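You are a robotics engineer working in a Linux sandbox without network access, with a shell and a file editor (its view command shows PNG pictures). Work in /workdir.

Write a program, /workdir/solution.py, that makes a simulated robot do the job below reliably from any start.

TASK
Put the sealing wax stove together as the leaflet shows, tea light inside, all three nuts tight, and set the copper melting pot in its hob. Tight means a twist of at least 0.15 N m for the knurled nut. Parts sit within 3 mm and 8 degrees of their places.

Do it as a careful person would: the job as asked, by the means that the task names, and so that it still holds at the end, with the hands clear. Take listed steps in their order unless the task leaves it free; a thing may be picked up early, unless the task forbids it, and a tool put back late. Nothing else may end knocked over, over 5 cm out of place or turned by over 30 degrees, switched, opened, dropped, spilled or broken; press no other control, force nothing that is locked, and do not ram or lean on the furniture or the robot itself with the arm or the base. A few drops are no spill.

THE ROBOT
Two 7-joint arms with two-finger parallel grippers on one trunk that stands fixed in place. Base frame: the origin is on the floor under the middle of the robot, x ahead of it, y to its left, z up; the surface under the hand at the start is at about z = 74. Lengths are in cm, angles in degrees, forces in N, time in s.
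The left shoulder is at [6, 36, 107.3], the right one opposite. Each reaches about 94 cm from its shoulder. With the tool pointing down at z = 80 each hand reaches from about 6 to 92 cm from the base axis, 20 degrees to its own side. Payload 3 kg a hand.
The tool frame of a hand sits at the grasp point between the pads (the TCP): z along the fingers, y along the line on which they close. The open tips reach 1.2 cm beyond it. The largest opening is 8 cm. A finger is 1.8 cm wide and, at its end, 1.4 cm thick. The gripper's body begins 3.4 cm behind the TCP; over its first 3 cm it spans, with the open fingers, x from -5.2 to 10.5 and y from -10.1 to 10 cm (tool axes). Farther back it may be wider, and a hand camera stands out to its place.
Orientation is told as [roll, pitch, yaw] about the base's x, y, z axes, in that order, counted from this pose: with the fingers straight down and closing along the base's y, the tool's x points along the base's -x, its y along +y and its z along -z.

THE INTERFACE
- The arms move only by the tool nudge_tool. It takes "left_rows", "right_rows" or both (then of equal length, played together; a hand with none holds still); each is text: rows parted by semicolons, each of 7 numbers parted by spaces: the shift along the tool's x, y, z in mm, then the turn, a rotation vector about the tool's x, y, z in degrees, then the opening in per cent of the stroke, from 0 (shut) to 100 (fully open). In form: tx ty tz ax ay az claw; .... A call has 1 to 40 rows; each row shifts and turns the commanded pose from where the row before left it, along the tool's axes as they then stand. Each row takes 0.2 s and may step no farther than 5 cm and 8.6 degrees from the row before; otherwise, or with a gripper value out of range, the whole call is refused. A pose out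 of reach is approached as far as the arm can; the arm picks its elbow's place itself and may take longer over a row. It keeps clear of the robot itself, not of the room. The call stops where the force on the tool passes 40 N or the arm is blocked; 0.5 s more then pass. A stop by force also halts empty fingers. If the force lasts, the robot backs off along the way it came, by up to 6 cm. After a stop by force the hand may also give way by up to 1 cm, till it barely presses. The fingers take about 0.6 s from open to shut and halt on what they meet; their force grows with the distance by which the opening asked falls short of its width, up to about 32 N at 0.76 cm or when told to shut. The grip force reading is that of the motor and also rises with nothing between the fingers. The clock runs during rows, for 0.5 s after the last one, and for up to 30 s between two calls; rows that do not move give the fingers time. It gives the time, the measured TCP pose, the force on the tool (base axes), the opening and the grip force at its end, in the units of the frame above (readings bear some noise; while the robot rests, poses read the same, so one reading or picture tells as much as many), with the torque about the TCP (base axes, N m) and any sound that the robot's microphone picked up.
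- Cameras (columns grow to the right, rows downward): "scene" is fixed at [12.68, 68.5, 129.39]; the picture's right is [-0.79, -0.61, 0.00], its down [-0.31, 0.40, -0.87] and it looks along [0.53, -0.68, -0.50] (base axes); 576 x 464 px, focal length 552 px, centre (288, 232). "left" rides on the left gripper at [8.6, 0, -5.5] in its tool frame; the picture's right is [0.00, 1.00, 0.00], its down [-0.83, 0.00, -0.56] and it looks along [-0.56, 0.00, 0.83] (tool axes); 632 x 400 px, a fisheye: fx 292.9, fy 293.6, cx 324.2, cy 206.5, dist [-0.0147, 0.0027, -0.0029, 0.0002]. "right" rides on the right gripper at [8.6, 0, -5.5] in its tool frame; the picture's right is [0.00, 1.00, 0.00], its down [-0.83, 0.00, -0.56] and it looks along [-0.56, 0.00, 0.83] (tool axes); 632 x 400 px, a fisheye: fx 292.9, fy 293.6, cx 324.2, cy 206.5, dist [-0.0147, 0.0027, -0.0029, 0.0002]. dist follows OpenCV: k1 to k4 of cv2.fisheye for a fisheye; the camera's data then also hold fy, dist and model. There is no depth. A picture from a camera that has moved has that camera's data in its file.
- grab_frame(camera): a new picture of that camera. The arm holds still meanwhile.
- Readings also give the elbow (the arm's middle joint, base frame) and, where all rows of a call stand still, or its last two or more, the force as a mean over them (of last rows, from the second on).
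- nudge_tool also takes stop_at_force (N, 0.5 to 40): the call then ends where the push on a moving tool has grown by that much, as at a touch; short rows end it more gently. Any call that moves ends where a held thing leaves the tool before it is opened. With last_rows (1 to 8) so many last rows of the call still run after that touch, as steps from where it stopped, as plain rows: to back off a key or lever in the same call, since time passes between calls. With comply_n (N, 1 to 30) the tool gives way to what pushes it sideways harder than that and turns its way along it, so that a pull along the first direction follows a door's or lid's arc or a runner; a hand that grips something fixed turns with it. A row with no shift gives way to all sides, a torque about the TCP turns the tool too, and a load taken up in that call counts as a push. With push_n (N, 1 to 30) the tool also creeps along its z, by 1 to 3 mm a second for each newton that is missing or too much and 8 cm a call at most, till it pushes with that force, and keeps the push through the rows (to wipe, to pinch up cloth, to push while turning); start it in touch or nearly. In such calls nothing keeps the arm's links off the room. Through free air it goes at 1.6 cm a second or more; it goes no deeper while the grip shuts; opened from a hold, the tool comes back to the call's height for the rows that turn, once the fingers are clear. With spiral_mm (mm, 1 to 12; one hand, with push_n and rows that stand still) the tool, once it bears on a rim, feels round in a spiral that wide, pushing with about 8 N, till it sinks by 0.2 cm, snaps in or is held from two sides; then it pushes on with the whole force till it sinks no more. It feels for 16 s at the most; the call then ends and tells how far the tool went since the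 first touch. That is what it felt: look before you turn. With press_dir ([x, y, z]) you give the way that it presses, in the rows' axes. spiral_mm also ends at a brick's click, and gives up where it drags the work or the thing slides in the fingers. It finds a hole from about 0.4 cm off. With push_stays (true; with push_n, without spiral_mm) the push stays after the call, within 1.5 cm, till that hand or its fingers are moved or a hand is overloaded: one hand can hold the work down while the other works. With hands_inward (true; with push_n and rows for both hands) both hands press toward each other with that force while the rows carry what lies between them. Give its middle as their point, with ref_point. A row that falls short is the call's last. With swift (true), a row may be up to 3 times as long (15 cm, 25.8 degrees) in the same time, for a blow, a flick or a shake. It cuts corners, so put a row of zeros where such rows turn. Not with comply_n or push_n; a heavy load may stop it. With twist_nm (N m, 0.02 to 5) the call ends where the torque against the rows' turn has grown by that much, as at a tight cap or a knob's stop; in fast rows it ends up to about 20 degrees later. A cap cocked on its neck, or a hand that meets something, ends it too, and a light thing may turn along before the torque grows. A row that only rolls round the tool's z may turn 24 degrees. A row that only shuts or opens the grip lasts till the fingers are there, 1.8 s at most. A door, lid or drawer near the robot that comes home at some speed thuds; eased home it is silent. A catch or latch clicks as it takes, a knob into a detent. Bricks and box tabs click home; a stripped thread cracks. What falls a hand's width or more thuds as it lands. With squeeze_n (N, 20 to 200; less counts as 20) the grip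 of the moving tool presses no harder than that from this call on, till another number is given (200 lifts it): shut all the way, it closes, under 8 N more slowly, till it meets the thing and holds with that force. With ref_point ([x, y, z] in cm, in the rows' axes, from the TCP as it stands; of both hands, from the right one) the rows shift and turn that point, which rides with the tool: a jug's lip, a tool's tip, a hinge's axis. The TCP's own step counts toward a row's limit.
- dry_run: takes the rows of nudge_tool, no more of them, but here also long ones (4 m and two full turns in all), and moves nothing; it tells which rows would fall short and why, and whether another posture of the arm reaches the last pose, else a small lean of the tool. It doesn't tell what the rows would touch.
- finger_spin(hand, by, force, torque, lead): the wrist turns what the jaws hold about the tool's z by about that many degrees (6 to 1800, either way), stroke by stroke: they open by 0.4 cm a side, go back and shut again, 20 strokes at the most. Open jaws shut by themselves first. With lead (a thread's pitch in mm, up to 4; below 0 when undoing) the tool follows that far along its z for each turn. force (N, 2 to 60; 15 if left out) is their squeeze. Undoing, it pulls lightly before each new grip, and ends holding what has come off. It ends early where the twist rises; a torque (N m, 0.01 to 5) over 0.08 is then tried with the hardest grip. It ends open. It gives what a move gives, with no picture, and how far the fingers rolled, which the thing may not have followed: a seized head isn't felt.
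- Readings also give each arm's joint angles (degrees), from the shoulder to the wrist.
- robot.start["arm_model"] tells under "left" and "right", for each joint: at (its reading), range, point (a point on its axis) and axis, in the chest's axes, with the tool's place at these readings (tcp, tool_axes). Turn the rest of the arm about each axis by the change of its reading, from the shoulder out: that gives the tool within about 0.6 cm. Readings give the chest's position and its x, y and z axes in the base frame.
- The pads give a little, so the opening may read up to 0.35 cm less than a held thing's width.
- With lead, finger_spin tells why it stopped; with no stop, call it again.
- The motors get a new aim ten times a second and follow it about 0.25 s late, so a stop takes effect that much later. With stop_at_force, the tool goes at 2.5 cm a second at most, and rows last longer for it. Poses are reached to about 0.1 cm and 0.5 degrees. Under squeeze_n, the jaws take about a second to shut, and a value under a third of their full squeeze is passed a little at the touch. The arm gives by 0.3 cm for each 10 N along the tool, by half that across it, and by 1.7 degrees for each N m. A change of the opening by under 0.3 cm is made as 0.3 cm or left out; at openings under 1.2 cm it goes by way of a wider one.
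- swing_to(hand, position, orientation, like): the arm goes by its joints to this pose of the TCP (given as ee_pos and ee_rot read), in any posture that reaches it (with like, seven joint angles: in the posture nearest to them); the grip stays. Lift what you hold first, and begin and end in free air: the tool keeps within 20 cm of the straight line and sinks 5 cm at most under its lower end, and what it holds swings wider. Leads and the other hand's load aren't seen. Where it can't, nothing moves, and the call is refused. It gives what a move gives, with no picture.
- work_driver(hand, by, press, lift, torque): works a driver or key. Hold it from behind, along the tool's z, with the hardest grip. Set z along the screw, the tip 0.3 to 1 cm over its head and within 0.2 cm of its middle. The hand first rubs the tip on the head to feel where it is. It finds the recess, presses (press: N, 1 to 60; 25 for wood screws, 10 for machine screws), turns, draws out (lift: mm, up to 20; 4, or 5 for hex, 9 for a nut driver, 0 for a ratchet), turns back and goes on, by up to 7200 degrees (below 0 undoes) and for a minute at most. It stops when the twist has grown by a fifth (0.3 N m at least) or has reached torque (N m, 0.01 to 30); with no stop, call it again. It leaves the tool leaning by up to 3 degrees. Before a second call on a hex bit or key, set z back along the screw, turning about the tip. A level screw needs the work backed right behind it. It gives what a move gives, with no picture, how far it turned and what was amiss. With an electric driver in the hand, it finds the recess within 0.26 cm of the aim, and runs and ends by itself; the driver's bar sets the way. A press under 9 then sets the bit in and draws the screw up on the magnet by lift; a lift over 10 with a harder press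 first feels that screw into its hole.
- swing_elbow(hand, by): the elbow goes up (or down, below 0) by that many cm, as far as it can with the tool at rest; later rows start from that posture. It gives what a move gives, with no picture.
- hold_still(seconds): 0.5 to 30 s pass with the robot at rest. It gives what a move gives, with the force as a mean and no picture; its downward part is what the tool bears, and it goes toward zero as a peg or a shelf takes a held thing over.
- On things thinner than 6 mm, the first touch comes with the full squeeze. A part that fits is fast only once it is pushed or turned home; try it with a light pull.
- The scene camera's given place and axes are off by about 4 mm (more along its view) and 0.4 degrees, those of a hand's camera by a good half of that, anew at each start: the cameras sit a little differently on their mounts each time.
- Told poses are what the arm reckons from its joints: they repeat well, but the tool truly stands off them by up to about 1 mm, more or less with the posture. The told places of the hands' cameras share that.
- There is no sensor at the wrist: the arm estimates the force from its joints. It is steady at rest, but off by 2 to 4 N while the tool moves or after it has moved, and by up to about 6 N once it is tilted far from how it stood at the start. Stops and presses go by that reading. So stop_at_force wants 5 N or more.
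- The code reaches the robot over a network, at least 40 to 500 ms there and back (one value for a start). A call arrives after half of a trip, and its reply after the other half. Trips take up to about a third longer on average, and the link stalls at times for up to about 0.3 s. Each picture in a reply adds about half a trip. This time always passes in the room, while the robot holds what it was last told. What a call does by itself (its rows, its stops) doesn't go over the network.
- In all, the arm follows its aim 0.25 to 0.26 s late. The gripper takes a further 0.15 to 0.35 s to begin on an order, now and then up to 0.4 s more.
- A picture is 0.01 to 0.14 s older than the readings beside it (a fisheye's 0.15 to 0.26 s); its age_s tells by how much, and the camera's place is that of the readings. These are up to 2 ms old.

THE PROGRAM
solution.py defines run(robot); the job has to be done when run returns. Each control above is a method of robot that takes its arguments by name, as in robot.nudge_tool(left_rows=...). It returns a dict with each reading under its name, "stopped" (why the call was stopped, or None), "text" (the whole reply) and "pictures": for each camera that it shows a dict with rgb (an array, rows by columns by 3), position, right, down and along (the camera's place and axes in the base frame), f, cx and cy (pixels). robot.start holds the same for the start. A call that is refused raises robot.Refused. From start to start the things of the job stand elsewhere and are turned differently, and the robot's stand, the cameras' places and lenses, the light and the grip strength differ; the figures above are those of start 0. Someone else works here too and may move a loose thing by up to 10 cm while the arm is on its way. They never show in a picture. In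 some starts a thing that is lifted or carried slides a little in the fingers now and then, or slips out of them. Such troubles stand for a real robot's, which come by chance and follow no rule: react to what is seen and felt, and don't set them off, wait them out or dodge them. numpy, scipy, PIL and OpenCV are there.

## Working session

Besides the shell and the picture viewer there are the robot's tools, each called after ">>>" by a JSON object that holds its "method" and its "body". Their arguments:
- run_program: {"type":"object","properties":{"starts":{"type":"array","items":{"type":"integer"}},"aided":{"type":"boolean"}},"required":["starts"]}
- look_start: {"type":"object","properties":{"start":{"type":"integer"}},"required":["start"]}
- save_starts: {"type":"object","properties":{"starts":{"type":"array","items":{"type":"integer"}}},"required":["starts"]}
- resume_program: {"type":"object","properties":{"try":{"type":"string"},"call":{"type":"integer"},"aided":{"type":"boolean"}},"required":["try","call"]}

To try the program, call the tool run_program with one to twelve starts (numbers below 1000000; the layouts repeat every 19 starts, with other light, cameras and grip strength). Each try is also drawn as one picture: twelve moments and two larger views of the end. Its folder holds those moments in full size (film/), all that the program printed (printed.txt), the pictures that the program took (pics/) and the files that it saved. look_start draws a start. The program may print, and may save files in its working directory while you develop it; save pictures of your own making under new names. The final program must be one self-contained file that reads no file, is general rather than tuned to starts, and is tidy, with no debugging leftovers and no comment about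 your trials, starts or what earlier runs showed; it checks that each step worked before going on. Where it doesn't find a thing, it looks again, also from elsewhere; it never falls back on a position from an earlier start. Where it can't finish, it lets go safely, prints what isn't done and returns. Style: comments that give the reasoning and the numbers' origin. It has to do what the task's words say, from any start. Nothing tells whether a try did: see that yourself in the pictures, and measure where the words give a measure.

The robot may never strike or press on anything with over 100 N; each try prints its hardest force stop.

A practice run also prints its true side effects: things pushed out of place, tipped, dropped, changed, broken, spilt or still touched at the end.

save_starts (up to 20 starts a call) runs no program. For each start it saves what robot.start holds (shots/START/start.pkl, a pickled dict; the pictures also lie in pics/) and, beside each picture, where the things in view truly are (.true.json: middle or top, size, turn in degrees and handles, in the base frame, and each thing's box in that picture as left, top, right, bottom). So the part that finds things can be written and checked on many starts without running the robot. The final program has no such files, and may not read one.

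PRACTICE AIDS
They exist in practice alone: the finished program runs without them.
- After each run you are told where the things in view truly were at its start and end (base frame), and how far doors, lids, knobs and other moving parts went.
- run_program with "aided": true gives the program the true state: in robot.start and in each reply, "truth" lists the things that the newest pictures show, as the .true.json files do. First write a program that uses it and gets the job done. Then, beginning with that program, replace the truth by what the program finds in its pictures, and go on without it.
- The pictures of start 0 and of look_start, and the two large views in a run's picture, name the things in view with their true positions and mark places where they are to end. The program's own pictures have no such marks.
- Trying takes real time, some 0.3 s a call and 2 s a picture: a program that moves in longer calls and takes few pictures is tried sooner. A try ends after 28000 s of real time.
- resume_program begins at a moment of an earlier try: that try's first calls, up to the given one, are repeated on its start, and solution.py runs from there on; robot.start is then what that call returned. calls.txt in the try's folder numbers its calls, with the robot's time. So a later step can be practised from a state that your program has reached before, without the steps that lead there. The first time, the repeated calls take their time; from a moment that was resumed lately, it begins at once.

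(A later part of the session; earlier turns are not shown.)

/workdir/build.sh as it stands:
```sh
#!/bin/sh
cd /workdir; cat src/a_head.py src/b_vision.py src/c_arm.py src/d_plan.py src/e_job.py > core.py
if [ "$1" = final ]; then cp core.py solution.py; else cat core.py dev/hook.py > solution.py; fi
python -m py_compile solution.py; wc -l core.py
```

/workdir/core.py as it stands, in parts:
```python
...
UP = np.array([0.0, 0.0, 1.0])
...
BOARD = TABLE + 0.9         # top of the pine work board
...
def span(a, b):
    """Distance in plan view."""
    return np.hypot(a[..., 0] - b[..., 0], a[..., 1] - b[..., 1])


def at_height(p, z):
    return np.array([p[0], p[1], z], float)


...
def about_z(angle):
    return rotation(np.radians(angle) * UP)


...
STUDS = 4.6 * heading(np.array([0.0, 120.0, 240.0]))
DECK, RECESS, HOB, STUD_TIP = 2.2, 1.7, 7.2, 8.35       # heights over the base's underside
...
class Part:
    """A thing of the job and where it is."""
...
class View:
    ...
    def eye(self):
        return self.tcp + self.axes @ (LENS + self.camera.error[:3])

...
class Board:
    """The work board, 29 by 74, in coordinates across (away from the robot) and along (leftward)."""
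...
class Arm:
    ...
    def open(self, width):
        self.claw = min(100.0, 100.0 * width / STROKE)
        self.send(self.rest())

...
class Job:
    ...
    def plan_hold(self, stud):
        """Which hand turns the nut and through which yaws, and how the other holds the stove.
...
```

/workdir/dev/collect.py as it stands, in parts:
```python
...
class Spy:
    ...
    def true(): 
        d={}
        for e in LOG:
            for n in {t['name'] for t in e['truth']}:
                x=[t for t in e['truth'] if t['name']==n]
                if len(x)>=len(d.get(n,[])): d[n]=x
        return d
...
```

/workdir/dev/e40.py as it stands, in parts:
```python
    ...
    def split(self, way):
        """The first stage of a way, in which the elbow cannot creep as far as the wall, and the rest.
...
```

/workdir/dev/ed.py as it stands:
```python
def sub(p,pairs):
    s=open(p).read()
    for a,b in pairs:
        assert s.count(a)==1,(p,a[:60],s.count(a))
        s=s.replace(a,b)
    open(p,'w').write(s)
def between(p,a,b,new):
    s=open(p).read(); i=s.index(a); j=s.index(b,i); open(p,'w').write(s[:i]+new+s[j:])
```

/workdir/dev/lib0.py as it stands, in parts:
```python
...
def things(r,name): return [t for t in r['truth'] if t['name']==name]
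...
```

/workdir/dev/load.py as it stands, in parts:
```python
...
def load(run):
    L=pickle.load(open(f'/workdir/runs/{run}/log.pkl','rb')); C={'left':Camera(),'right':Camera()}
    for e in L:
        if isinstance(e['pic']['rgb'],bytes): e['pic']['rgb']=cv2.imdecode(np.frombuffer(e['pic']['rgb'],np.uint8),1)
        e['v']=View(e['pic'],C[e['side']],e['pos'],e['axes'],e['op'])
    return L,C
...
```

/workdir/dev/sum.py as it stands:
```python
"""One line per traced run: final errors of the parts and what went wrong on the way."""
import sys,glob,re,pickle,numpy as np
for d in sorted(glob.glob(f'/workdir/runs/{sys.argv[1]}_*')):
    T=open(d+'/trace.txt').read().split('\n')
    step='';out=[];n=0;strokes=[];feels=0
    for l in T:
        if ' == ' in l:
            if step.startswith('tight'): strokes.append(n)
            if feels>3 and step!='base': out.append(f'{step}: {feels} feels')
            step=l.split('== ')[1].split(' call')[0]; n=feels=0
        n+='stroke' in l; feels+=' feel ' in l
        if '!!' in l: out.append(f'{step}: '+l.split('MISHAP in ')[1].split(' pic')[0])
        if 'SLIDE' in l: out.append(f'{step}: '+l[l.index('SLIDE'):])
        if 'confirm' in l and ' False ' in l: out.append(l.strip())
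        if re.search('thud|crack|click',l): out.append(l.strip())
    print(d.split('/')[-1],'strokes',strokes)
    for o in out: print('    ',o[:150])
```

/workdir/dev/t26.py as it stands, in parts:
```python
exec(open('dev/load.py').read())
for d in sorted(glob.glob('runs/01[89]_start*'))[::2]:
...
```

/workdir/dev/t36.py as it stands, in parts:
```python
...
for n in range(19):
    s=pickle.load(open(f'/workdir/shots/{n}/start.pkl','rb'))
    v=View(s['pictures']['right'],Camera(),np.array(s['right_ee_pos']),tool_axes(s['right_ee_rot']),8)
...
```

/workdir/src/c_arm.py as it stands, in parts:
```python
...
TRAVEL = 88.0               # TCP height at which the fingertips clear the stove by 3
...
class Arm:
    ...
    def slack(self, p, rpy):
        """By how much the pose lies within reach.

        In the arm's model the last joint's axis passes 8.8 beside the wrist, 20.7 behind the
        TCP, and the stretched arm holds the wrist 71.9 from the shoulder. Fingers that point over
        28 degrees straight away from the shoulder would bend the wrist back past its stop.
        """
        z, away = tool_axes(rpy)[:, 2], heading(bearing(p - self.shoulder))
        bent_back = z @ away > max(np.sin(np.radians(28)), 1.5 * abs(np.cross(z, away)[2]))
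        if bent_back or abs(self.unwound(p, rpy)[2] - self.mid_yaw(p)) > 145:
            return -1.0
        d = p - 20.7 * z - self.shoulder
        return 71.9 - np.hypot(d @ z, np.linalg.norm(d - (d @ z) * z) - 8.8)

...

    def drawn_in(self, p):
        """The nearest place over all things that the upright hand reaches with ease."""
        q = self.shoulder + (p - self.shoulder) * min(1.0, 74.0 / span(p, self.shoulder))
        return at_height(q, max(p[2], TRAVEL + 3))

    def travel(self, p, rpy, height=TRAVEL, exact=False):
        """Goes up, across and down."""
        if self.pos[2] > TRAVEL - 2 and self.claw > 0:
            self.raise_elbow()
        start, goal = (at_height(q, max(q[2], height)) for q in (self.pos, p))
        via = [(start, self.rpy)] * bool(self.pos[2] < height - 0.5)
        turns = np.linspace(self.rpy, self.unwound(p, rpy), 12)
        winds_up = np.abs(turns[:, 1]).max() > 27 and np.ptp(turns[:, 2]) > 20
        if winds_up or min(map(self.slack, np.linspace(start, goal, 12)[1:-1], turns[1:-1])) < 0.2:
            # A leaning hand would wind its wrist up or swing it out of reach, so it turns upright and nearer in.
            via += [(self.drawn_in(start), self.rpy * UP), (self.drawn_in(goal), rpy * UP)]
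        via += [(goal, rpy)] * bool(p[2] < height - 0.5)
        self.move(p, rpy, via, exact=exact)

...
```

```bash
cd /workdir && cat > dev/t45.py <<'E'
import sys
exec(open('dev/load.py').read()); exec(open(sys.argv[1]).read())
class Fake:
    def __init__(s,n): s.start=pickle.load(open(f'shots/{n}/start.pkl','rb'))
rng=np.random.default_rng(1); bad=[]; sw=[]
J=Job(Fake(0))
while len(sw)+len(bad)<240:
    p=np.array([rng.uniform(58,72),rng.uniform(-16,16),BOARD]); yaw=rng.uniform(0,120)
    if max(span(p,a.shoulder) for a in J.arms)>74.5: continue
    J.board=Board.__new__(Board); J.board.axes=np.eye(3); J.board.centre=np.array([p[0]+5,p[1],0])
    J.base=Part('base',p,about_z(yaw)); J.mounted={('plate',0):UP*(HOB-.4)}
    for st in range(3): J.mounted['pillar',st]=STUDS[st]+UP*DECK; J.mounted['nut',st]=STUDS[st]+UP*HOB
    for st in range(3):
        try: h=J.plan_hold(st); sw.append(round(h.high-h.low))
        except Mishap: bad.append((p[:2].round(0).tolist(),round(yaw),st))
print(sys.argv[1],len(bad),bad[:6],np.unique(sw,return_counts=True))
E
python dev/t45.py /tmp/core_v5.py > /tmp/a.txt & python dev/t45.py core.py > /tmp/b.txt; wait; cat /tmp/a.txt /tmp/b.txt
```

```text
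/tmp/core_v5.py 0 [] (array([40, 50, 60, 70, 80]), array([  2,  13,  18,  68, 139]))
core.py 0 [] (array([40, 50, 60, 70, 80]), array([  2,  13,  18,  68, 139]))
```

>>> {"method": "run_program", "body": {"starts": [88,82,80,69,72,78], "aided": true}}

```text
start 88: the program ran to its end; ended at 1247 s after 799 calls; force stops 0; side effects: none; picture: runs/051_start88/film.png
truly, at the start (base frame, cm): stove base middle [78.4, -0.4, 79.0], turned 5.0 degrees; tea light middle [67.5, -30.0, 75.7], turned 149.0 degrees; brass pillar middle [73.0, 33.4, 77.2], turned -171.0 degrees; brass pillar middle [69.1, -1.6, 77.2], turned -94.0 degrees; brass pillar middle [78.0, 20.0, 77.2], turned 119.0 degrees; hob plate middle [68.8, 20.5, 76.5], turned -90.0 degrees; copper melting pot middle [77.9, -32.3, 76.2], turned -2.0 degrees; knurled nut middle [81.3, 12.2, 75.6], turned -90.0 degrees; knurled nut middle [59.5, -24.3, 75.1], turned -106.0 degrees; knurled nut middle [59.5, -16.1, 75.1], turned 52.0 degrees; stove work board middle [74.8, 2.5, 75.1], turned -90.0 degrees
truly, at the end (base frame, cm): stove base middle [66.3, -0.6, 79.0], turned -10.0 degrees; tea light middle [66.3, -0.6, 77.4], turned 157.0 degrees; brass pillar middle [69.8, -3.4, 79.4], turned 157.0 degrees; brass pillar middle [67.1, 4.0, 79.4], turned -104.0 degrees; brass pillar middle [62.0, -2.1, 79.4], turned 88.0 degrees; hob plate middle [66.3, -0.6, 81.9], turned -130.0 degrees; copper melting pot middle [66.4, -0.5, 82.5], turned 78.0 degrees; knurled nut middle [62.0, -2.1, 82.8], turned -135.0 degrees; knurled nut middle [69.8, -3.5, 82.8], turned -124.0 degrees; knurled nut middle [67.1, 4.0, 82.8], turned 1.0 degrees
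tea light: the fingers did not close on the tea light
The stove is built.
min right elbow y -37.5 at call 369; swings 24

start 82: the program ran to its end; ended at 1057 s after 702 calls; force stops 0; side effects: none; picture: runs/051_start82/film.png
truly, at the start (base frame, cm): stove base middle [63.5, 8.4, 79.0], turned -92.0 degrees; tea light middle [68.0, -23.9, 75.7], turned -24.0 degrees; brass pillar middle [79.8, 24.1, 77.2], turned -164.0 degrees; brass pillar middle [75.2, 5.0, 77.2], turned -119.0 degrees; brass pillar middle [51.6, 5.4, 76.3], turned -150.0 degrees; hob plate middle [65.0, 26.3, 76.5], turned -92.0 degrees; copper melting pot middle [75.2, -16.5, 76.2], turned -13.0 degrees; knurled nut middle [67.2, -6.5, 75.6], turned 39.0 degrees; knurled nut middle [55.3, -17.5, 75.6], turned 52.0 degrees; knurled nut middle [58.2, -27.3, 75.6], turned 62.0 degrees; stove work board middle [70.3, 8.1, 75.1], turned -92.0 degrees
truly, at the end (base frame, cm): stove base middle [63.6, 8.3, 79.0], turned -99.0 degrees; tea light middle [63.6, 8.2, 77.4], turned 13.0 degrees; brass pillar middle [68.1, 7.6, 79.4], turned 167.0 degrees; brass pillar middle [61.9, 12.5, 79.4], turned -99.0 degrees; brass pillar middle [60.7, 4.7, 79.4], turned -171.0 degrees; hob plate middle [63.6, 8.2, 81.9], turned -99.0 degrees; copper melting pot middle [63.6, 8.2, 82.5], turned 23.0 degrees; knurled nut middle [61.9, 12.6, 82.8], turned 28.0 degrees; knurled nut middle [60.7, 4.7, 82.8], turned 39.0 degrees; knurled nut middle [68.1, 7.6, 82.8], turned 50.0 degrees; stove work board middle [70.3, 8.1, 75.1], turned -92.0 degrees
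nut 1: the nut has been moved
The stove is built.
min right elbow y -37.3 at call 395; swings 13

start 80: the program ran to its end; ended at 980 s after 513 calls; force stops 0; side effects: none; picture: runs/051_start80/film.png
truly, at the start (base frame, cm): stove base middle [67.8, -5.6, 79.0], turned 38.0 degrees; tea light middle [75.2, -37.5, 75.7], turned -121.0 degrees; brass pillar middle [66.4, 28.7, 77.2], turned -155.0 degrees; brass pillar middle [78.8, 11.0, 77.2], turned -93.0 degrees; brass pillar middle [60.4, 26.5, 77.2], turned 101.0 degrees; hob plate middle [63.0, 12.0, 76.5], turned -90.0 degrees; copper melting pot middle [62.6, -41.0, 76.2], turned -63.0 degrees; knurled nut middle [79.5, -19.4, 75.6], turned -92.0 degrees; knurled nut middle [53.8, -36.3, 75.1], turned 14.0 degrees; knurled nut middle [62.1, -26.7, 75.6], turned -3.0 degrees; stove work board middle [69.0, -6.0, 75.1], turned -90.0 degrees
truly, at the end (base frame, cm): stove base middle [61.1, -5.8, 79.0], turned 37.0 degrees; tea light middle [61.1, -5.8, 77.4], turned -53.0 degrees; brass pillar middle [59.3, -10.0, 79.4], turned 157.0 degrees; brass pillar middle [65.6, -5.2, 79.4], turned -107.0 degrees; brass pillar middle [58.3, -2.2, 79.4], turned 72.0 degrees; hob plate middle [61.1, -5.8, 81.9], turned -83.0 degrees; copper melting pot middle [62.6, -41.0, 76.2], turned -63.0 degrees; knurled nut middle [88.3, -8.2, 75.4], turned 101.0 degrees; knurled nut middle [58.3, -2.1, 82.9], turned 114.0 degrees; knurled nut middle [65.6, -5.2, 82.9], turned 84.0 degrees; stove work board middle [69.0, -6.0, 75.1], turned -90.0 degrees
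nut 2: the part slipped out of the fingers
nut 2: the part slipped out of the fingers
nut 3: no nut is to be seen
nut 3: no nut is to be seen
nut 3: no nut is to be seen
nut 3: no nut is to be seen
nut 3: no nut is to be seen
nut 3: no nut is to be seen
Not done: nut 3, running down nut 3, tightening nut 1, tightening nut 2, tightening nut 3, melting pot
min right elbow y -43.1 at call 61; swings 19

start 69: the program ran to its end; ended at 1155 s after 760 calls; force stops 0; side effects: none; picture: runs/051_start69/film.png
truly, at the start (base frame, cm): stove base middle [78.4, -0.4, 79.0], turned 5.0 degrees; tea light middle [67.5, -30.0, 75.7], turned 149.0 degrees; brass pillar middle [73.0, 33.4, 77.2], turned -171.0 degrees; brass pillar middle [69.1, -1.6, 77.2], turned -94.0 degrees; brass pillar middle [78.0, 20.0, 77.2], turned 119.0 degrees; hob plate middle [68.8, 20.5, 76.5], turned -90.0 degrees; copper melting pot middle [77.9, -32.3, 76.2], turned -2.0 degrees; knurled nut middle [81.3, 12.2, 75.6], turned -90.0 degrees; knurled nut middle [59.5, -24.3, 75.1], turned -106.0 degrees; knurled nut middle [59.5, -16.1, 75.1], turned 52.0 degrees; stove work board middle [74.8, 2.5, 75.1], turned -90.0 degrees
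truly, at the end (base frame, cm): stove base middle [67.2, -0.1, 79.0], turned -16.0 degrees; tea light middle [67.2, -0.1, 77.4], turned 164.0 degrees; brass pillar middle [70.4, -3.3, 79.4], turned 150.0 degrees; brass pillar middle [68.4, 4.4, 79.4], turned -58.0 degrees; brass pillar middle [62.8, -1.1, 79.4], turned 83.0 degrees; hob plate middle [67.3, -0.1, 81.9], turned -16.0 degrees; copper melting pot middle [67.3, 0.0, 82.5], turned 11.0 degrees; knurled nut middle [62.7, -1.2, 82.8], turned -160.0 degrees; knurled nut middle [70.4, -3.4, 82.8], turned -151.0 degrees; knurled nut middle [68.5, 4.4, 82.8], turned -17.0 degrees
The stove is built.
min right elbow y -38.1 at call 355; swings 18

start 72: the program ran to its end; ended at 1301 s after 756 calls; force stops 0; side effects: none; picture: runs/051_start72/film.png
truly, at the start (base frame, cm): stove base middle [72.8, 3.8, 79.0], turned 13.0 degrees; tea light middle [54.4, -20.1, 75.5], turned -90.0 degrees; brass pillar middle [54.2, 32.0, 77.2], turned 90.0 degrees; brass pillar middle [57.7, 2.8, 77.2], turned 126.0 degrees; brass pillar middle [71.9, 14.3, 77.2], turned -143.0 degrees; hob plate middle [62.5, 18.6, 76.5], turned -89.0 degrees; copper melting pot middle [61.3, -25.6, 76.2], turned -162.0 degrees; knurled nut middle [71.7, -9.2, 75.6], turned 164.0 degrees; knurled nut middle [78.5, -16.2, 75.6], turned -41.0 degrees; knurled nut middle [77.5, -26.1, 75.6], turned -28.0 degrees; folding board middle [75.0, 15.0, 67.8], turned -90.0 degrees; stove work board middle [68.9, 0.8, 75.1], turned -89.0 degrees
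truly, at the end (base frame, cm): stove base middle [61.6, -8.1, 79.0], turned 9.0 degrees; tea light middle [61.6, -8.0, 77.4], turned -52.0 degrees; brass pillar middle [65.8, -9.7, 79.4], turned 56.0 degrees; brass pillar middle [60.9, -3.6, 79.4], turned 121.0 degrees; brass pillar middle [58.0, -11.0, 79.4], turned -168.0 degrees; hob plate middle [61.6, -8.0, 81.9], turned -111.0 degrees; copper melting pot middle [61.6, -8.0, 82.5], turned -123.0 degrees; knurled nut middle [60.8, -3.5, 82.8], turned -12.0 degrees; knurled nut middle [58.0, -11.0, 82.8], turned -49.0 degrees; knurled nut middle [65.9, -9.7, 82.8], turned -38.0 degrees; folding board middle [75.0, 15.0, 67.8], turned -90.0 degrees
The stove is built.
min right elbow y -39.7 at call 62; swings 21

start 78: the program ran to its end; ended at 1079 s after 713 calls; force stops 0; side effects: none; picture: runs/051_start78/film.png
truly, at the start (base frame, cm): stove base middle [65.5, 5.6, 79.0], turned 50.0 degrees; tea light middle [71.7, -30.3, 75.7], turned 9.0 degrees; brass pillar middle [57.6, 30.2, 76.3], turned -99.0 degrees; brass pillar middle [81.6, 5.7, 77.2], turned -96.0 degrees; brass pillar middle [68.1, 40.2, 77.2], turned 103.0 degrees; hob plate middle [68.0, 22.0, 76.5], turned -90.0 degrees; copper melting pot middle [78.0, -16.7, 76.2], turned 76.0 degrees; knurled nut middle [82.6, -10.3, 75.6], turned -81.0 degrees; knurled nut middle [81.0, -22.7, 75.6], turned -136.0 degrees; knurled nut middle [67.4, -17.3, 75.6], turned -147.0 degrees; stove work board middle [74.0, 4.0, 75.1], turned -90.0 degrees
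truly, at the end (base frame, cm): stove base middle [65.4, 5.5, 79.0], turned 47.0 degrees; tea light middle [65.4, 5.4, 77.4], turned 87.0 degrees; brass pillar middle [62.0, 8.6, 79.4], turned -136.0 degrees; brass pillar middle [69.7, 6.8, 79.4], turned -100.0 degrees; brass pillar middle [64.3, 1.0, 79.4], turned 80.0 degrees; hob plate middle [65.3, 5.4, 81.9], turned -73.0 degrees; copper melting pot middle [65.4, 5.5, 82.5], turned 83.0 degrees; knurled nut middle [62.0, 8.6, 82.8], turned -83.0 degrees; knurled nut middle [64.4, 1.0, 82.8], turned -123.0 degrees; knurled nut middle [69.8, 6.8, 82.8], turned -164.0 degrees
nut 2: the nut has been moved
The stove is built.
min right elbow y -37.4 at call 416; swings 13
```

```bash
cd /workdir && python dev/sum.py 051 | cut -c1-170; sed -n '/== nut 2/,$p' runs/051_start80/trace.txt | cut -c1-190 | head -70; grep -n "class Board" -A62 src/b_vision.py
```

```text
051_start69 strokes [12, 13, 10]
051_start72 strokes [10, 17, 16]
051_start78 strokes [14, 15, 10]
     pillar 2: 5 feels
     nut 2: pick the nut has been moved
051_start80 strokes []
     hob plate: 4 feels
     nut 2: send the part slipped out of the fingers
     655.1  confirm ('nut', 1) False 0.08 [-0.09  0.07  0.21]
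     nut 2: send the part slipped out of the fingers
     723.6  confirm ('nut', 1) False 0.10 [-0.    0.25  0.17]
     nut 3: take no nut is to be seen
     nut 3: take no nut is to be seen
     nut 3: take no nut is to be seen
     nut 3: take no nut is to be seen
     nut 3: take no nut is to be seen
     nut 3: take no nut is to be seen
051_start82 strokes [14, 12, 15]
     nut 1: pick the nut has been moved
051_start88 strokes [12, 17, 12]
     tea light: pick the fingers did not close on the tea light
 589.8 == nut 2 call 335
 596.2  examine right nut [ 79.5  -19.37  74.9 ] err [-0.    0.03 -0.  ] tilt 0/0
 596.2  pick nut [ 79.5  -19.37  76.35] [ 0  0 15]
 609.1  picked, hover support 0.94
 609.1   #347 STOP row 9 (right hand): the held thing left the tool; the commanded pose is now the measured one 
 611.8 !! MISHAP in send the part slipped out of the fingers pic 87 call 347 [(array([ 56.02,  36.01, 101.97]), array([-0.2,  0. , -0.1]), 5.44), (array([67.84, -9.89, 86.81]), array([ 0.4, 
 623.7 survey pot(63,-41|0.93) nut(57,-36|0.83) nut(72,-8|0.74 t17)
 648.6  inspect right 0.64 [61.08 -5.89] 8 err [-0.02 -0.09  0.05] tilt 0/0 dyaw 0.5
 655.1  inspect right 0.62 [61.09 -5.9 ] 8 err [-0.01 -0.1   0.05] tilt 0/0 dyaw 0.6
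 655.1  confirm ('nut', 1) False 0.08 [-0.09  0.07  0.21]
 662.2  examine right nut [72.25 -8.14 76.35] err [ 0.03 -0.04  0.05] tilt 178/180
 662.2  pick nut [72.74 -9.02 76.56] [  0  48 300]
 677.5  picked, hover support 0.93
 677.5   #378 STOP row 11 (right hand): the held thing left the tool; the commanded pose is now the measured one 
 681.2 !! MISHAP in send the part slipped out of the fingers pic 98 call 378 [(array([ 56.01,  36.1 , 102.  ]), array([0. , 0. , 0.1]), 8.0), (array([72.67, -8.92, 90.44]), array([ -0.1,   8
 691.9 survey pot(63,-41|0.87) nut(57,-36|0.94)
 717.0  inspect right 0.63 [61.1  -5.88] 8 err [-0.   -0.08  0.05] tilt 0/0 dyaw 0.7
 723.6  inspect right 0.64 [61.11 -5.89] 8 err [ 0.01 -0.09  0.05] tilt 0/0 dyaw 0.7
 723.6  confirm ('nut', 1) False 0.10 [-0.    0.25  0.17]
 734.5  examine right nut [ 56.71 -35.96  74.9 ] err [0.01 0.04 0.  ] tilt 0/0
 734.5  pick nut [ 56.71 -35.96  76.35] [0 0 0]
 747.6  picked, hover support 0.93
 753.8  watch pic 110 op 2.36  err [0.05 0.03 0.  ] tilt 0/1
 753.8  locate 0.67 err [ 0.03 -0.07  0.05] tilt 0/0 dyaw 0.3
 760.2   feel False left 0.22 [-2.3 -1.2  1.2] [ 0.12 -0.02  0.02]
 760.2  watch pic 111 op 2.36  err [ 0.03  0.05 -0.03] tilt 0/0
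 760.2  lowered True [58.44 -2.08 84.13] [-0.3 -0.4 29.7] high -0.03
 770.0  inspect right 0.75 [61.09 -5.85] 7 err [-0.01 -0.05  0.05] tilt 0/0 dyaw -0.1
 770.0  confirm ('nut', 1) True 0.77 [ 0.04  0.08 -0.04]
 770.0 == running down nut 2 call 424
 789.2   stroke 247 twist 0.02 [-0.8 -0.7 -2.2] 
 798.3   stroke 247 twist -0.11 [-0.6  0.3 -3.1] 
 807.1   stroke 247 twist 0.03 [-1.1 -0.3 -1.2] 
 816.0   stroke 247 twist -0.06 [ 0.4  0.5 -2. ] 
 824.7   stroke 247 twist -0.09 [ 0.3 -0.2 -1.3] 
 833.9   stroke 247 twist -0.02 [ 0.  -0.3 -0.4] 
 842.9   stroke 247 twist -0.03 [ 0.4 -1.  -1.7] nut [ 0.01  0.02 -0.77] rel 77 base 37
 849.4  inspect right 0.78 [61.05 -5.8 ] 7 err [-0.05  0.    0.05] tilt 0/0 dyaw 0.1
 849.4  confirm ('nut', 1) True 0.73 [-0.01  0.08  0.02]
 849.4 == nut 3 call 461
 849.4 !! MISHAP in take no nut is to be seen pic 115 call 461 [(array([ 55.98,  35.98, 102.06]), array([ 0.2, -0.1,  0.3]), 8.0), (array([61.63, -4.49, 92.05]), array([ 0.1,  0. , 68.5]), 3
 861.6 survey pot(63,-41|0.91)
 861.6 !! MISHAP in take no nut is to be seen pic 119 call 470 [(array([ 56.01,   8.02, 102.08]), array([-0.4,  0.2, -0.1]), 8.0), (array([ 56.07, -35.98, 102.02]), array([ 0. , -0.2,  0.3])
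 878.4   elbow right [11.71, -39.11, 139.29]
 887.7 survey pot(63,-41|0.84)
 887.7 !! MISHAP in take no nut is to be seen pic 123 call 479 [(array([ 59.01,  11.97, 102.  ]), array([-0.1, -0.1, 15.1]), 8.0), (array([ 59.14, -32.02, 102.02]), array([-0.1, -0.3, 15.3])
 905.0   elbow right [10.41, -39.61, 139.51]
 907.5   elbow right [9.5, -41.0, 139.4]
 910.1   elbow right [8.81, -39.01, 139.68]
 915.5 survey pot(63,-41|0.88)
 915.5 !! MISHAP in take no nut is to be seen pic 127 call 493 [(array([ 52.97,   4.05, 102.  ]), array([  0.1,  -0.1, -15.1]), 8.0), (array([ 53.04, -40.08, 102.01]), array([  0.4,  -0.2, -
 926.4   elbow right [8.71, -39.3, 139.71]
 937.5 survey pot(63,-41|0.90)
 937.5 !! MISHAP in take no nut is to be seen pic 131 call 503 [(array([ 57.38,  10.01, 102.01]), array([-0.1,  0.2,  7.7]), 8.0), (array([ 57.52, -33.99, 101.97]), array([-0.3,  0.2,  7.4])
 961.8 survey pot(63,-41|0.90)
 961.8 !! MISHAP in take no nut is to be seen pic 135 call 512 [(array([ 55.97,   8.01, 102.02]), array([ 0.2, -0.1,  0.2]), 8.0), (array([ 56.01, -35.97, 101.97]), array([0.1, 0.1, 0. ]), 7
335:class Board:
336-    """The work board, 29 by 74, in coordinates across (away from the robot) and along (leftward)."""
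337-
338-    def __init__(self, views):
339-        cells = cells_around((72, -3), 24, 58, BOARD)
340-        pine = cv2.morphologyEx((plan_view(views, "pine", cells) > 0.45).astype(np.uint8), cv2.MORPH_OPEN, disc(0.75))
341-        count, labels, stats, _ = cv2.connectedComponentsWithStats(pine)
342-        if count < 2 or stats[1:, cv2.CC_STAT_AREA].max() * CELL ** 2 < 1000:
343-            raise Mishap("the work board is not to be seen")
344-        top = cells[labels == 1 + stats[1:, cv2.CC_STAT_AREA].argmax()][:, :2].astype(np.float32)
345-        centre, _, angle = cv2.minAreaRect(top)
346-        self.centre, self.axes = at_height(centre, 0), about_z(nearest(angle, 0, 90))
347-
348-    def local(self, points):
349-        return np.moveaxis((points - self.centre) @ self.axes, -1, 0)[:2]
350-
351-    def point(self, across, along):
352-        return self.centre + np.stack(np.broadcast_arrays(across, along, BOARD), -1) @ self.axes.T
353-
354-    def inset(self, points):
355-        """How far inside the board's edges the points lie."""
356-        across, along = self.local(points)
357-        return np.minimum(14.5 - np.abs(across), 37.0 - np.abs(along))
358-
359-    def near(self, points):
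360-        """Whether the points are on the board or on the bare table around it."""
361-        across, along = self.local(points)
362-        return (across > -20) & (across < 16.5) & (np.abs(along) < 47)
363-
364-    def floor(self, points):
365-        """The height that the hand must stay over."""
366-        across, along = self.local(points)
367-        height = np.where(self.inset(points) > -0.3, BOARD, TABLE)
368-        bars = (np.abs(np.abs(along - RACK[1]) - 2.5) < 0.7) & (np.abs(across - RACK[0]) < 4.3)
369-        height = np.where(bars, BOARD + RACK_HEIGHT, height)
370-        height = np.maximum(height, TABLE + 1.4 * (across - 15.5))  # the leaflet slopes up behind the board
371-        return np.where(np.abs(along) > 52, TABLE + 50, height)     # the wall, and other work
372-
373-    def fittings(self):
374-        """The bars and pegs as columns. The bars' tops are left to floor, so that tips may end just over them."""
375-        bars = [(*self.point(RACK[0] + u, RACK[1] + v)[:2], BOARD + RACK_HEIGHT - 0.2, 0.4)
376-                for u in np.arange(-3.5, 3.6, 0.7) for v in (-2.5, 2.5)]
377-        return bars + [(*self.point(u, 29.0)[:2], BOARD + 1.4, 0.5) for u in (-11.0, -5.0, 1.0)]
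378-
379-
380-# For each kind: its material, the height at which to look for it and the radius it fills there.
381-PATCHES = {"base": ("walnut", BOARD + DECK, 5.5), "plate": ("iron", BOARD + 1.5, 5.0),
382-           "hob": ("iron", BOARD + HOB, 5.0), "tea light": ("wax", BOARD + 1.4, 1.3),
383-           "pot": ("copper", BOARD + 1.6, 1.5),
384-           "nut": ("brass", BOARD + 0.5, 0.75), "pillar": ("brass", BOARD + 0.5, 0.45)}
385-
386-
387-def patches(views, kind, centre, half_x, half_y):
388-    """Places where all views that see them show the kind's colour, the likeliest first."""
389-    stuff, z, radius = PATCHES[kind]
390-    cells = cells_around(centre, half_x, half_y, z)
391-    kernel = disc(radius).astype(np.float32)
392-    score = cv2.filter2D(plan_view(views, stuff, cells), -1, kernel / kernel.sum(), borderType=cv2.BORDER_CONSTANT)
393-    score = cv2.GaussianBlur(score, (0, 0), 1.5)
394-    peaks = (score > 0.3) & (score == maximum_filter(score, len(kernel) + 4))
395-    return cells[peaks][np.argsort(-score[peaks])]
396-
397-
```

View /workdir/runs/051_start80/film.png

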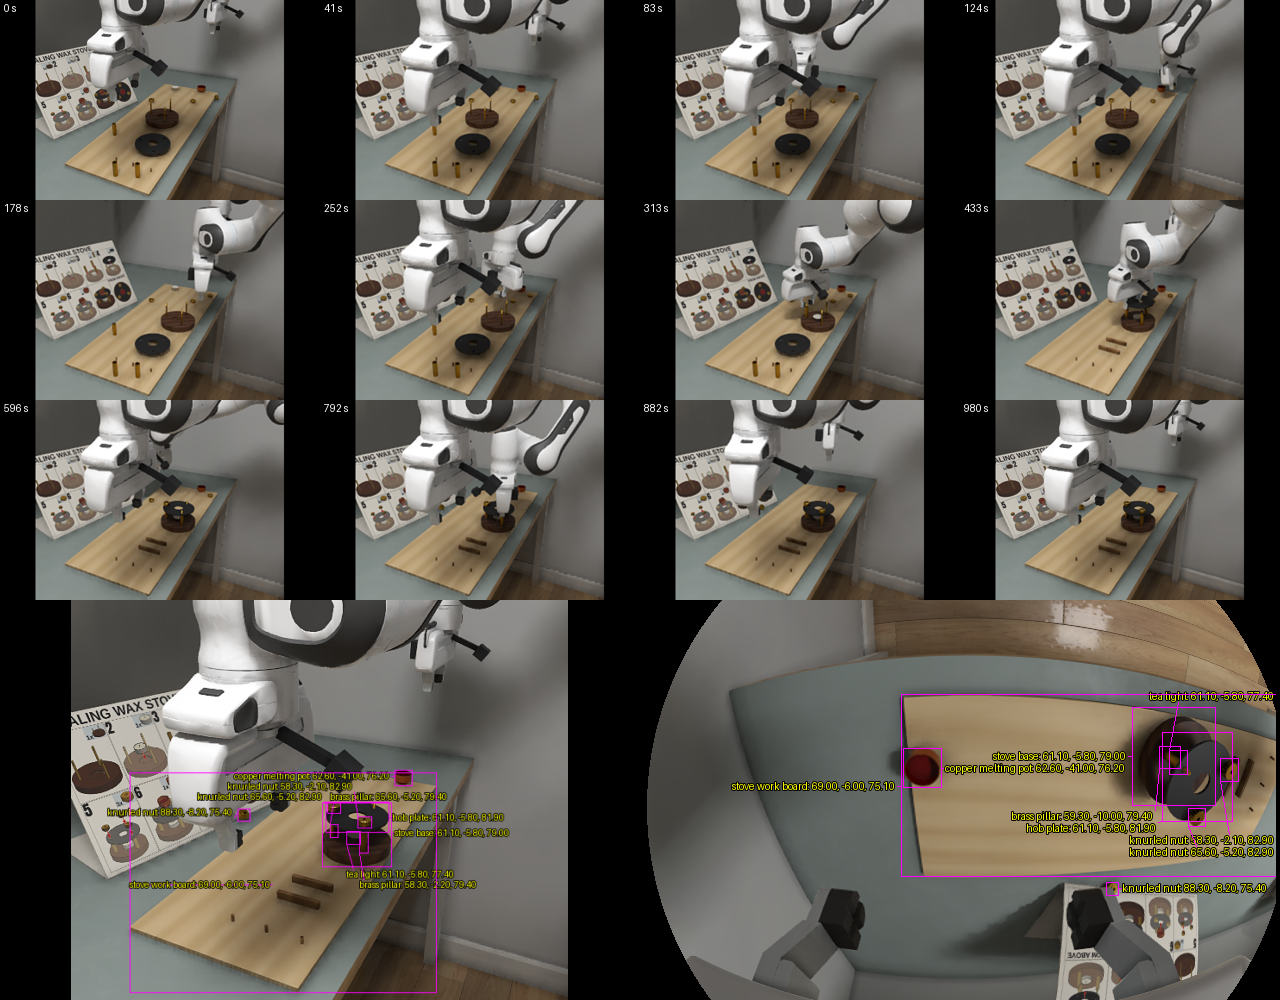

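```bash
cd /workdir && python - <<'E'
import json,numpy as np
for n in range(19):
    T=json.load(open(f'shots/{n}/pics/000_scene.true.json')); T=T if isinstance(T,list) else T['things']
    L=[t for t in T if 'leaflet' in t['name']]; pl=[t for t in T if 'hob' in t['name']][0]
    a=np.radians(pl['yaw']+90); ax=np.array([[np.cos(a),-np.sin(a)],[np.sin(a),np.cos(a)]]); c=np.array(pl['centre'][:2])-ax@[-6,18]
    if not L:
        for s in('left','right'):
            T=json.load(open(f'shots/{n}/pics/000_{s}.true.json')); T=T if isinstance(T,list) else T['things']; L+=[t for t in T if 'leaflet' in t['name']]
    print(n,c.round(1),[(((np.array(l['centre'][:2])-c)@ax).round(1),l['size'],l['yaw'],l['tilt']) for l in L[:1]])
E
grep -h "slipped out" runs/0[23]*/trace.txt | grep MISHAP | cut -c1-260 | sed 's/array//g' | head -20
```

```text
0 [69.4  1.2] []
1 [74.2  4.4] []
2 [74.  4.] []
3 [ 69.3 -12.6] []
4 [69. -6.] []
5 [69. -1.] []
6 [70.4  8.1] []
7 [74.  4.] []
8 [69. -1.] []
9 [75.   7.2] []
10 [ 68.2 -14.1] []
11 [69.7 -5.5] []
12 [74.8  2.5] []
13 [69.1  2.1] []
14 [68.8 -8.6] []
15 [68.8  0.7] []
16 [69. -1.] []
17 [69. -6.] []
18 [69.1 -8. ] []
 275.4 !! MISHAP in send the part slipped out of the fingers pic 49 call 152 [(([76.59, 17.21, 85.18]), ([  0.2,   0.3, -14.9]), 0.0), (([ 56.  , -35.98, 102.01]), ([ 0.1,  0. , -0.2]), 8.0)]
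 473.3 !! MISHAP in send the part slipped out of the fingers pic 78 call 256 [(([70.64, 28.87, 82.54]), ([ -0.2,  -0.2, -26.4]), 0.0), (([ 56.09, -36.03, 101.93]), ([ 0.1, -0.1,  0.2]), 8.0)]
 495.4 !! MISHAP in send the part slipped out of the fingers pic 81 call 269 [(([ 55.94,  36.04, 102.02]), ([0.1, 0.1, 0. ]), 0.0), (([72.85, -9.21, 85.87]), ([  0.1, -24. , 134.7]), 0.0)]
 101.3 !! MISHAP in send the part slipped out of the fingers pic 18 call 50 [(([84.12, 11.87, 87.57]), ([ -0.3,  -8.3, -15. ]), 0.0), (([ 55.97, -36.01, 102.03]), ([-0.1,  0.1,  0. ]), 7.99)]
  93.3 !! MISHAP in send the part slipped out of the fingers pic 16 call 53 [(([ 55.93,  36.02, 101.92]), ([-0.2,  0. ,  0.2]), 8.01), (([76.68,  2.3 , 88.89]), ([-0.4, -8.3, 41.1]), 0.0)]
1287.2 !! MISHAP in send the part slipped out of the fingers pic 107 call 847 [(([ 56.15,  35.93, 102.05]), ([ 0. ,  0. , -0.2]), 0.0), (([ 78.26, -17.54,  87.86]), ([-0.2,  0.2, 15.8]), 0.0)]
 275.9 !! MISHAP in send the part slipped out of the fingers pic 41 call 145 [(([75.27, 30.46, 88.27]), ([-0.1, -0.2,  0.3]), 0.0), (([ 56.02, -35.99, 101.99]), ([-0.1, -0.1,  0. ]), 2.34)]
 347.6 !! MISHAP in send the part slipped out of the fingers pic 52 call 175 [(([77.3 , 27.57, 82.57]), ([  0.1,  48.1, -95.2]), 0.0), (([ 56.06, -35.97, 101.99]), ([-0.1,  0.3,  0. ]), 8.01)]
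 301.8 !! MISHAP in send the part slipped out of the fingers pic 48 call 168 [(([71.81, 26.85, 88.21]), ([  0.1,  -0.2, -15.1]), 0.0), (([ 55.99, -35.99, 102.07]), ([-0.1, -0.3,  0. ]), 4.75)]
```

```bash
cd /workdir && python - <<'E'
import sys; sys.path.insert(0,'dev')
from ed import *
between('src/c_arm.py','''    def drawn_in(''','''    def travel(''','''    def drawn_in(self, p):
        """The place itself if the upright hand reaches it with ease, else the nearest such place over all things."""
        share = 74.0 / span(p, self.shoulder)
        return p if share > 1 else at_height(self.shoulder + share * (p - self.shoulder), max(p[2], TRAVEL + 3))

''')
sub('src/c_arm.py',[
('''Fingers that point over
        28 degrees straight away from the shoulder would bend the wrist back past its stop.''','''Fingers that lean over
        28 degrees straight away from the shoulder bend the wrist back to its stop; beyond a reach
        of 60 the forearm lies flatter, which gives a degree more for each cm.'''),
('''        bent_back = z @ away > max(np.sin(np.radians(28)), 1.5 * abs(np.cross(z, away)[2]))
''','''        limit = np.radians(28 + max(0.0, span(p, self.shoulder) - 60))
        bent_back = z @ away > max(np.sin(limit), 1.5 * abs(np.cross(z, away)[2]))
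''')])
E
./build.sh; awk 'length>120{print FILENAME": "FNR}' src/*.py; sed -n '/== base/,/== tea/p' runs/051_start80/trace.txt | cut -c1-170;  sed -n '/== tea/,/== pillar 1/p' runs/051_start88/trace.txt | cut -c1-230; sed -n '/== pillar 2/,/== pillar 3/p' runs/051_start78/trace.txt | cut -c1-150 | grep -v STOP;  sed -n '/== hob/,/== nut 1/p' runs/051_start80/trace.txt | cut -c1-150 | grep -v watch
```

```text
1510 core.py
   0.0 == base call 0
  20.2   elbow left [31.01, 21.0, 122.11]
  24.5   elbow left [30.79, 25.99, 126.09]
  28.2   elbow left [29.91, 21.1, 123.89]
  32.9   elbow left [30.49, 21.71, 123.41]
  50.6   elbow right [29.48, -25.29, 127.4]
  57.7   elbow right [29.51, -28.7, 128.71]
  62.1 calib [array([-0.14,  0.28, -0.  , -0.02,  0.37, -0.17]), array([ 0.05,  0.09,  0.07, -0.32,  0.15,  0.06])] err [-0.    0.01  0.05] tilt 0/0 dyaw -0.2
  62.1 survey pla(63,12|0.82) tea(75,-38|0.91) pot(63,-41|0.93) nut(62,-27|0.85) nut(79,-19|0.81 t9) nut(54,-36|0.84 t52) pil(60,27|0.84) pil(66,29|0.79) pil(79,11|0.60)
  62.1  site [61.25 -6.   74.9 ] base [67.79 -5.59 74.9 ]
  62.1   elbow right [31.01, -30.69, 127.6]
  85.7   elbow right [31.81, -30.39, 126.59]
  95.0  examine right nut [ 79.51 -19.37  74.9 ] err [0.01 0.03 0.  ] tilt 0/0
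 103.4  examine right nut [ 54.32 -36.3   74.74] err [-0.03  0.01  0.08] tilt 51/49
 103.4  pick nut [ 53.23 -36.29  76.16] [  0.   -24.   359.04]
 119.8  picked, hover support 0.94
 123.6   elbow right [26.01, -29.6, 132.29]
 129.1  watch pic 21 op 2.36  err [0.05 0.02 0.01] tilt 0/2
 131.1   #72 STOP row 8 (right hand): fo 
 133.5   feel True left 0.36 [-0.8 -1.  -1.3] [-0.12  0.03 -0.01]
 136.8  stood at [ 57.11 -35.99  79.18]
 144.2  examine right base [67.81 -5.61 74.88] err [-0.   -0.    0.03] tilt 0/0 dyaw -0.2
 144.2  pick base [64.97 -1.97 82.38] [ 0.    0.   37.89]
 154.8  picked, hover support 0.85
 159.2  watch pic 25 op 0.56  err [0.05 0.01 0.03] tilt 0/0 dyaw -0.2
 161.3   #91 STOP row 8 (right hand): fo 
 164.0   feel True left 0.31 [-0.3 -0.3 -3.9] [ 0.16  0.09 -0.07]
 167.3  stood at [58.4  -2.46 84.96]
 183.4   elbow left [27.59, 26.38, 129.91]
 187.2   elbow left [26.71, 22.7, 128.7]
 191.9   elbow left [27.31, 22.59, 128.11]
 218.7 calib [array([-0.12,  0.29,  0.  , -0.05,  0.26, -0.07]), array([ 0.03,  0.09,  0.07, -0.26,  0.19, -0.05])] err [ 0.03 -0.01  0.06] tilt 0/0 dyaw -0.3
 218.7 == tea light call 124
 232.1 == tea light call 142
 232.1   elbow right [31.17, -27.71, 126.4]
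 235.9   elbow right [28.91, -30.1, 129.8]
 247.2  examine right tea light [ 67.48 -30.    74.9 ] err [-0.02 -0.    0.  ] tilt 0/0
 247.2  pick tea light [ 67.39 -30.    77.  ] [ 0 -6  0]
 256.9 !! MISHAP in pick the fingers did not close on the tea light pic 40 call 157 [(array([ 56.13,  35.98, 102.05]), array([ 0.1, -0.1, -0.6]), 8.0), (array([ 67.34, -29.98,  77.01]), array([ 0.4, -5.9,  0.2]), 0.0)]
 269.3 survey pla(69,20|0.77) tea(68,-23|0.93) pot(78,-32|0.78) nut(62,-16|0.83) nut(62,-24|0.77) nut(81,12|0.61) pil(73,-12|0.69) pil(73,33|0.73) pil(78,20|0.65)
 269.3  site [66.68 -0.2  74.9 ] base [66.68 -0.2  74.9 ]
 299.8  examine right tea light [ 67.69 -22.77  74.9 ] err [-0.11  0.03  0.  ] tilt 0/0
 299.8  pick tea light [ 67.61 -22.8   77.  ] [ 0 -6 15]
 311.4  picked, hover support 0.63
 316.6  watch pic 48 op 3.66  err [-0.02  0.02 -0.04] tilt 0/0
 316.6  locate 0.88 err [-0.12  0.    0.05] tilt 0/0 dyaw 0.2
 319.9   #187 STOP row 29 (right hand): f 
 326.5   feel True left 0.25 [-0.1 -0.4  0.8] [ 0.13 -0.23 -0.1 ]
 326.5  watch pic 49 op 3.66  err [-0.08 -0.01 -0.  ] tilt 0/0
 326.5  lowered True [66.61 -0.29 78.71] [ 0.  -5.9 34.9] high -0.00
 335.7  inspect right 0.81 [66.8  -0.18] 95 err [-0.1   0.02  0.05] tilt 0/0 dyaw 0.1
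 335.7  confirm ('tea light', 0) True 0.90 [-0.06  0.06  0.06]
 335.7 == pillar 1 call 194
 191.5 == pillar 2 call 108
 197.4  examine left pillar [57.61 30.17 74.  ] err [ 0.01 -0.03  0.  ] tilt 0/0
 197.4  pick pillar [57.61 30.17 77.8 ] [0 0 0]
 208.3  picked, hover support 0.90
 213.4  watch pic 35 op 1.36  err [ 0.02 -0.01 -0.07] tilt 0/0
 213.4  locate 0.88 err [-0.01 -0.05  0.05] tilt 0/0 dyaw -0.1
 218.5   feel True left 6.22 [1.2 1.2 0.9] [ 0.08 -0.13  0.17]
 218.5  watch pic 36 op 1.36  err [ 0.02 -0.01 -0.03] tilt 0/0
 223.0   feel True left 6.34 [0.9 0.3 2.4] [0.02 0.02 0.07]
 223.0  watch pic 37 op 1.36  err [-0.05 -0.05 -0.01] tilt 0/0
 229.5   feel True left 6.24 [ 0.3  3.  -0.8] [-0.16  0.14  0.1 ]
 229.5  watch pic 38 op 1.36  err [-0.02 -0.03 -0.01] tilt 0/0
 236.7   feel True left 5.19 [-0.4  0.5  1.7] [ 0.15 -0.22  0.1 ]
 236.7  watch pic 39 op 1.36  err [-0.01 -0.09 -0.06] tilt 0/0
 241.3   feel False left 0.26 [-0.6 -0.2  5.5] [-0.04 -0.12  0.04]
 241.3  watch pic 40 op 1.36  err [0.02 0.   0.01] tilt 0/0
 241.3  lowered True [62.03  8.49 80.84] [  0.4   0.  -30.1] high 0.01
 250.4  inspect left 0.86 [65.46  5.48] 20 err [-0.04 -0.12  0.05] tilt 0/0 dyaw -0.4
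 250.4  confirm ('pillar', 1) True 0.85 [0.04 0.07 0.09]
 250.4 == pillar 3 call 152
 407.2 == hob plate call 231
 413.4  examine left plate [63.02 12.05 76.34] err [0.02 0.05 0.04] tilt 0/0 dyaw 0.1
 413.4  pick plate [64.84 15.23 76.84] [  0.     0.   -29.88]
 425.8  picked, hover support 0.89
 431.1  locate 0.91 err [ 0.1  -0.01  0.05] tilt 0/0 dyaw 0.7
 435.1   #250 STOP row 7 (left hand): for 
 437.3   feel True left 1.95 [ 0.4 -0.8 -0.1] [0.19 0.08 0.  ]
 442.6   #256 STOP row 6 (left hand): for 
 444.6   feel True left 2.08 [0.8 0.  0.4] [0.05 0.11 0.04]
 450.1   #262 STOP row 11 (left hand): fo 
 452.9   feel True left 0.74 [ 1.2 -0.5 -0.8] [ 0.09  0.15 -0.02]
 454.9   feel False left 0.39 [1.  0.8 6.1] [0.14 0.33 0.  ]
 454.9  lowered True [62.54 -2.6  82.29] [  0.   -0.6 -21.2] high 0.15
 465.8  inspect left 0.81 [61.21 -6.02] 9 err [ 0.01 -0.02  0.05] tilt 0/0 dyaw 0.5
 465.8  confirm ('plate', 0) True 0.71 [-0.08 -0.03  0.05]
 465.8 == nut 1 call 272
```

```bash
cd /workdir && cat > dev/t46.py <<'E'
import pickle,glob,numpy as np
seen={}
for f in sorted(glob.glob('runs/0*/log.pkl')):
    n=int(f.split('start')[1].split('/')[0])%19
    if n in seen: continue
    try: L=pickle.load(open(f,'rb'))
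    except Exception: continue
    lf=[t for e in L for t in (e.get('truth') or []) if 'leaflet' in t['name']]; bd=[t for e in L for t in (e.get('truth') or []) if 'work board' in t['name']]
    if lf and bd:
        l,b=lf[0],bd[0]; seen[n]=1; print(n,b['centre'],b['yaw'],np.round(np.array(l['centre'])-b['centre'],1),l['size'],l['yaw'],l['tilt'])
L=pickle.load(open('runs/051_start80/log.pkl','rb')); print([t for t in L[-1]['truth'] if 'nut' in t['name']])
E
python dev/t46.py; grep -n "def recognise" -A42 src/b_vision.py
```

```text
420:def recognise(views, kind, place):
421-    """The pose of a part of this kind near the place that fits the pictures best."""
422-    if kind in ("base", "plate"):
423-        found = []
424-        for z in (BOARD, BOARD + RACK_HEIGHT)[:1 + (kind == "plate")]:
425-            rim = fit(Part(kind, at_height(place, z), drums=DRUMS[kind][:1], holes=[]), views, FLAT, (14, 9, 5))
426-            found.append(fit(with_yaw(Part(kind, rim.pos), views), views, LOOSE, (5, 4, 3, 2, 2)))
427-        return max(found, key=lambda p: p.support)
428-    half = Part(kind, place).height / 2
429-    standing = max((fit(Part(kind, at_height(place, z)), views, FLAT) for z in (BOARD, TABLE)), key=lambda p: p.support)
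430-    if standing.support > 0.8:
431-        return standing
432-    if kind == "pillar":
433-        guesses = [lying(kind, at_height(place + aside * heading(a), BOARD + 0.4), 90, a)
434-                   for a in range(0, 180, 20) for aside in (-1.2, 0, 1.2)]      # the colour may peak near an end
435-    else:       # propped on the board's edge, on its side, or upside down
436-        guesses = [lying(kind, at_height(place, BOARD + half - 0.4), 35, a) for a in range(0, 360, 90)]
437-        guesses += [lying(kind, at_height(place, BOARD + standing.radius), 90, a) for a in range(0, 360, 45)]
438-        guesses.append(lying(kind, at_height(place, BOARD + half), 180, 0))
439-    other = max((fit(g, views, LOOSE, (9, 7, 5, 4, 3, 2, 2)) for g in [standing] + guesses), key=lambda p: p.support)
440-    return other if other.support > standing.support + 0.1 and other.tilt > 8 else standing
441-Traceback (most recent call last):
  File "/workdir/dev/t46.py", line 8, in <module>
    lf=[t for e in L for t in (e.get('truth') or []) if 'leaflet' in t['name']]; bd=[t for e in L for t in (e.get('truth') or []) if 'work board' in t['name']]
                               ^^^^^
AttributeError: 'tuple' object has no attribute 'get'
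```

```bash
cd /workdir && sed -i "s/except Exception: continue/except Exception: continue\n    if not isinstance(L,list) or not all(isinstance(e,dict) for e in L): continue/" dev/t46.py && python dev/t46.py 2>&1 | cut -c1-250
```

```text
0 [69.5, 1.2, 75.1] -89.0 [32.2 11.5 12.2] [42.0, 19.3, 26.5] -86.0 0
1 [74.3, 4.5, 75.1] -94.0 [31.2  5.3 12.2] [42.0, 19.3, 26.5] -84.0 0
10 [68.3, -14.0, 75.1] -88.0 [33.9 -6.1 12.2] [42.0, 19.3, 26.5] -81.0 0
12 [74.8, 2.5, 75.1] -90.0 [32.  -7.6 12.2] [42.0, 19.3, 26.5] -73.0 0
15 [68.9, 0.8, 75.1] -89.0 [30.4 -4.5 12.2] [42.0, 19.3, 26.5] -95.0 0
18 [69.2, -8.0, 75.1] -90.0 [27.4 14.8 12.2] [42.0, 19.3, 26.5] -88.0 0
4 [69.0, -6.0, 75.1] -90.0 [31.9  5.6 12.2] [42.0, 19.3, 26.5] -104.0 0
7 [74.0, 4.0, 75.1] -90.0 [29.3  8.5 12.2] [42.0, 19.3, 26.5] -94.0 0
2 [74.0, 4.0, 75.1] -90.0 [29.2  7.  12.2] [42.0, 19.3, 26.5] -99.0 0
3 [69.4, -12.6, 75.1] -90.0 [30.4  4.9 12.2] [42.0, 19.3, 26.5] -89.0 0
5 [69.0, -1.0, 75.1] -90.0 [30.3  4.2 12.2] [42.0, 19.3, 26.5] -91.0 0
9 [75.0, 7.2, 75.1] -92.0 [30.9  6.8 12.2] [42.0, 19.3, 26.5] -89.0 0
13 [69.1, 2.1, 75.1] -89.0 [29.  13.9 12.2] [42.0, 19.3, 26.5] -94.0 0
6 [70.3, 8.1, 75.1] -92.0 [31.3 -9.8 12.2] [42.0, 19.3, 26.5] -100.0 0
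8 [69.0, -1.0, 75.1] -90.0 [31.8  0.5 12.2] [42.0, 19.3, 26.5] -95.0 0
11 [69.6, -5.5, 75.1] -90.0 [30.8  5.9 12.2] [42.0, 19.3, 26.5] -95.0 0
16 [69.0, -1.0, 75.1] -90.0 [27.  -7.5 12.2] [42.0, 19.3, 26.5] -88.0 0
14 [68.9, -8.6, 75.1] -89.0 [ 31.6 -12.7  12.2] [42.0, 19.3, 26.5] -95.0 0
17 [69.0, -6.0, 75.1] -90.0 [31.3 -7.7 12.2] [42.0, 19.3, 26.5] -95.0 0
[{'name': 'knurled nut', 'centre': [88.3, -8.2, 75.4], 'size': [2.5, 2.5, 1.4], 'yaw': 101.0, 'tilt': 134, 'foot_top_z': [73.7, 77.1]}, {'name': 'knurled nut', 'centre': [58.3, -2.1, 82.9], 'size': [2.5, 2.5, 1.4], 'yaw': 114.0, 'tilt': 0, 'foot_top_
```

```bash
cd /workdir && ./build.sh final && cmp solution.py core.py && cp solution.py dev/final_052.py && rm -rf src_v6 && cp -r src src_v6 && python -m pyflakes solution.py 2>&1 | head
```

```text
1510 core.py
python3.13: No module named pyflakes
```

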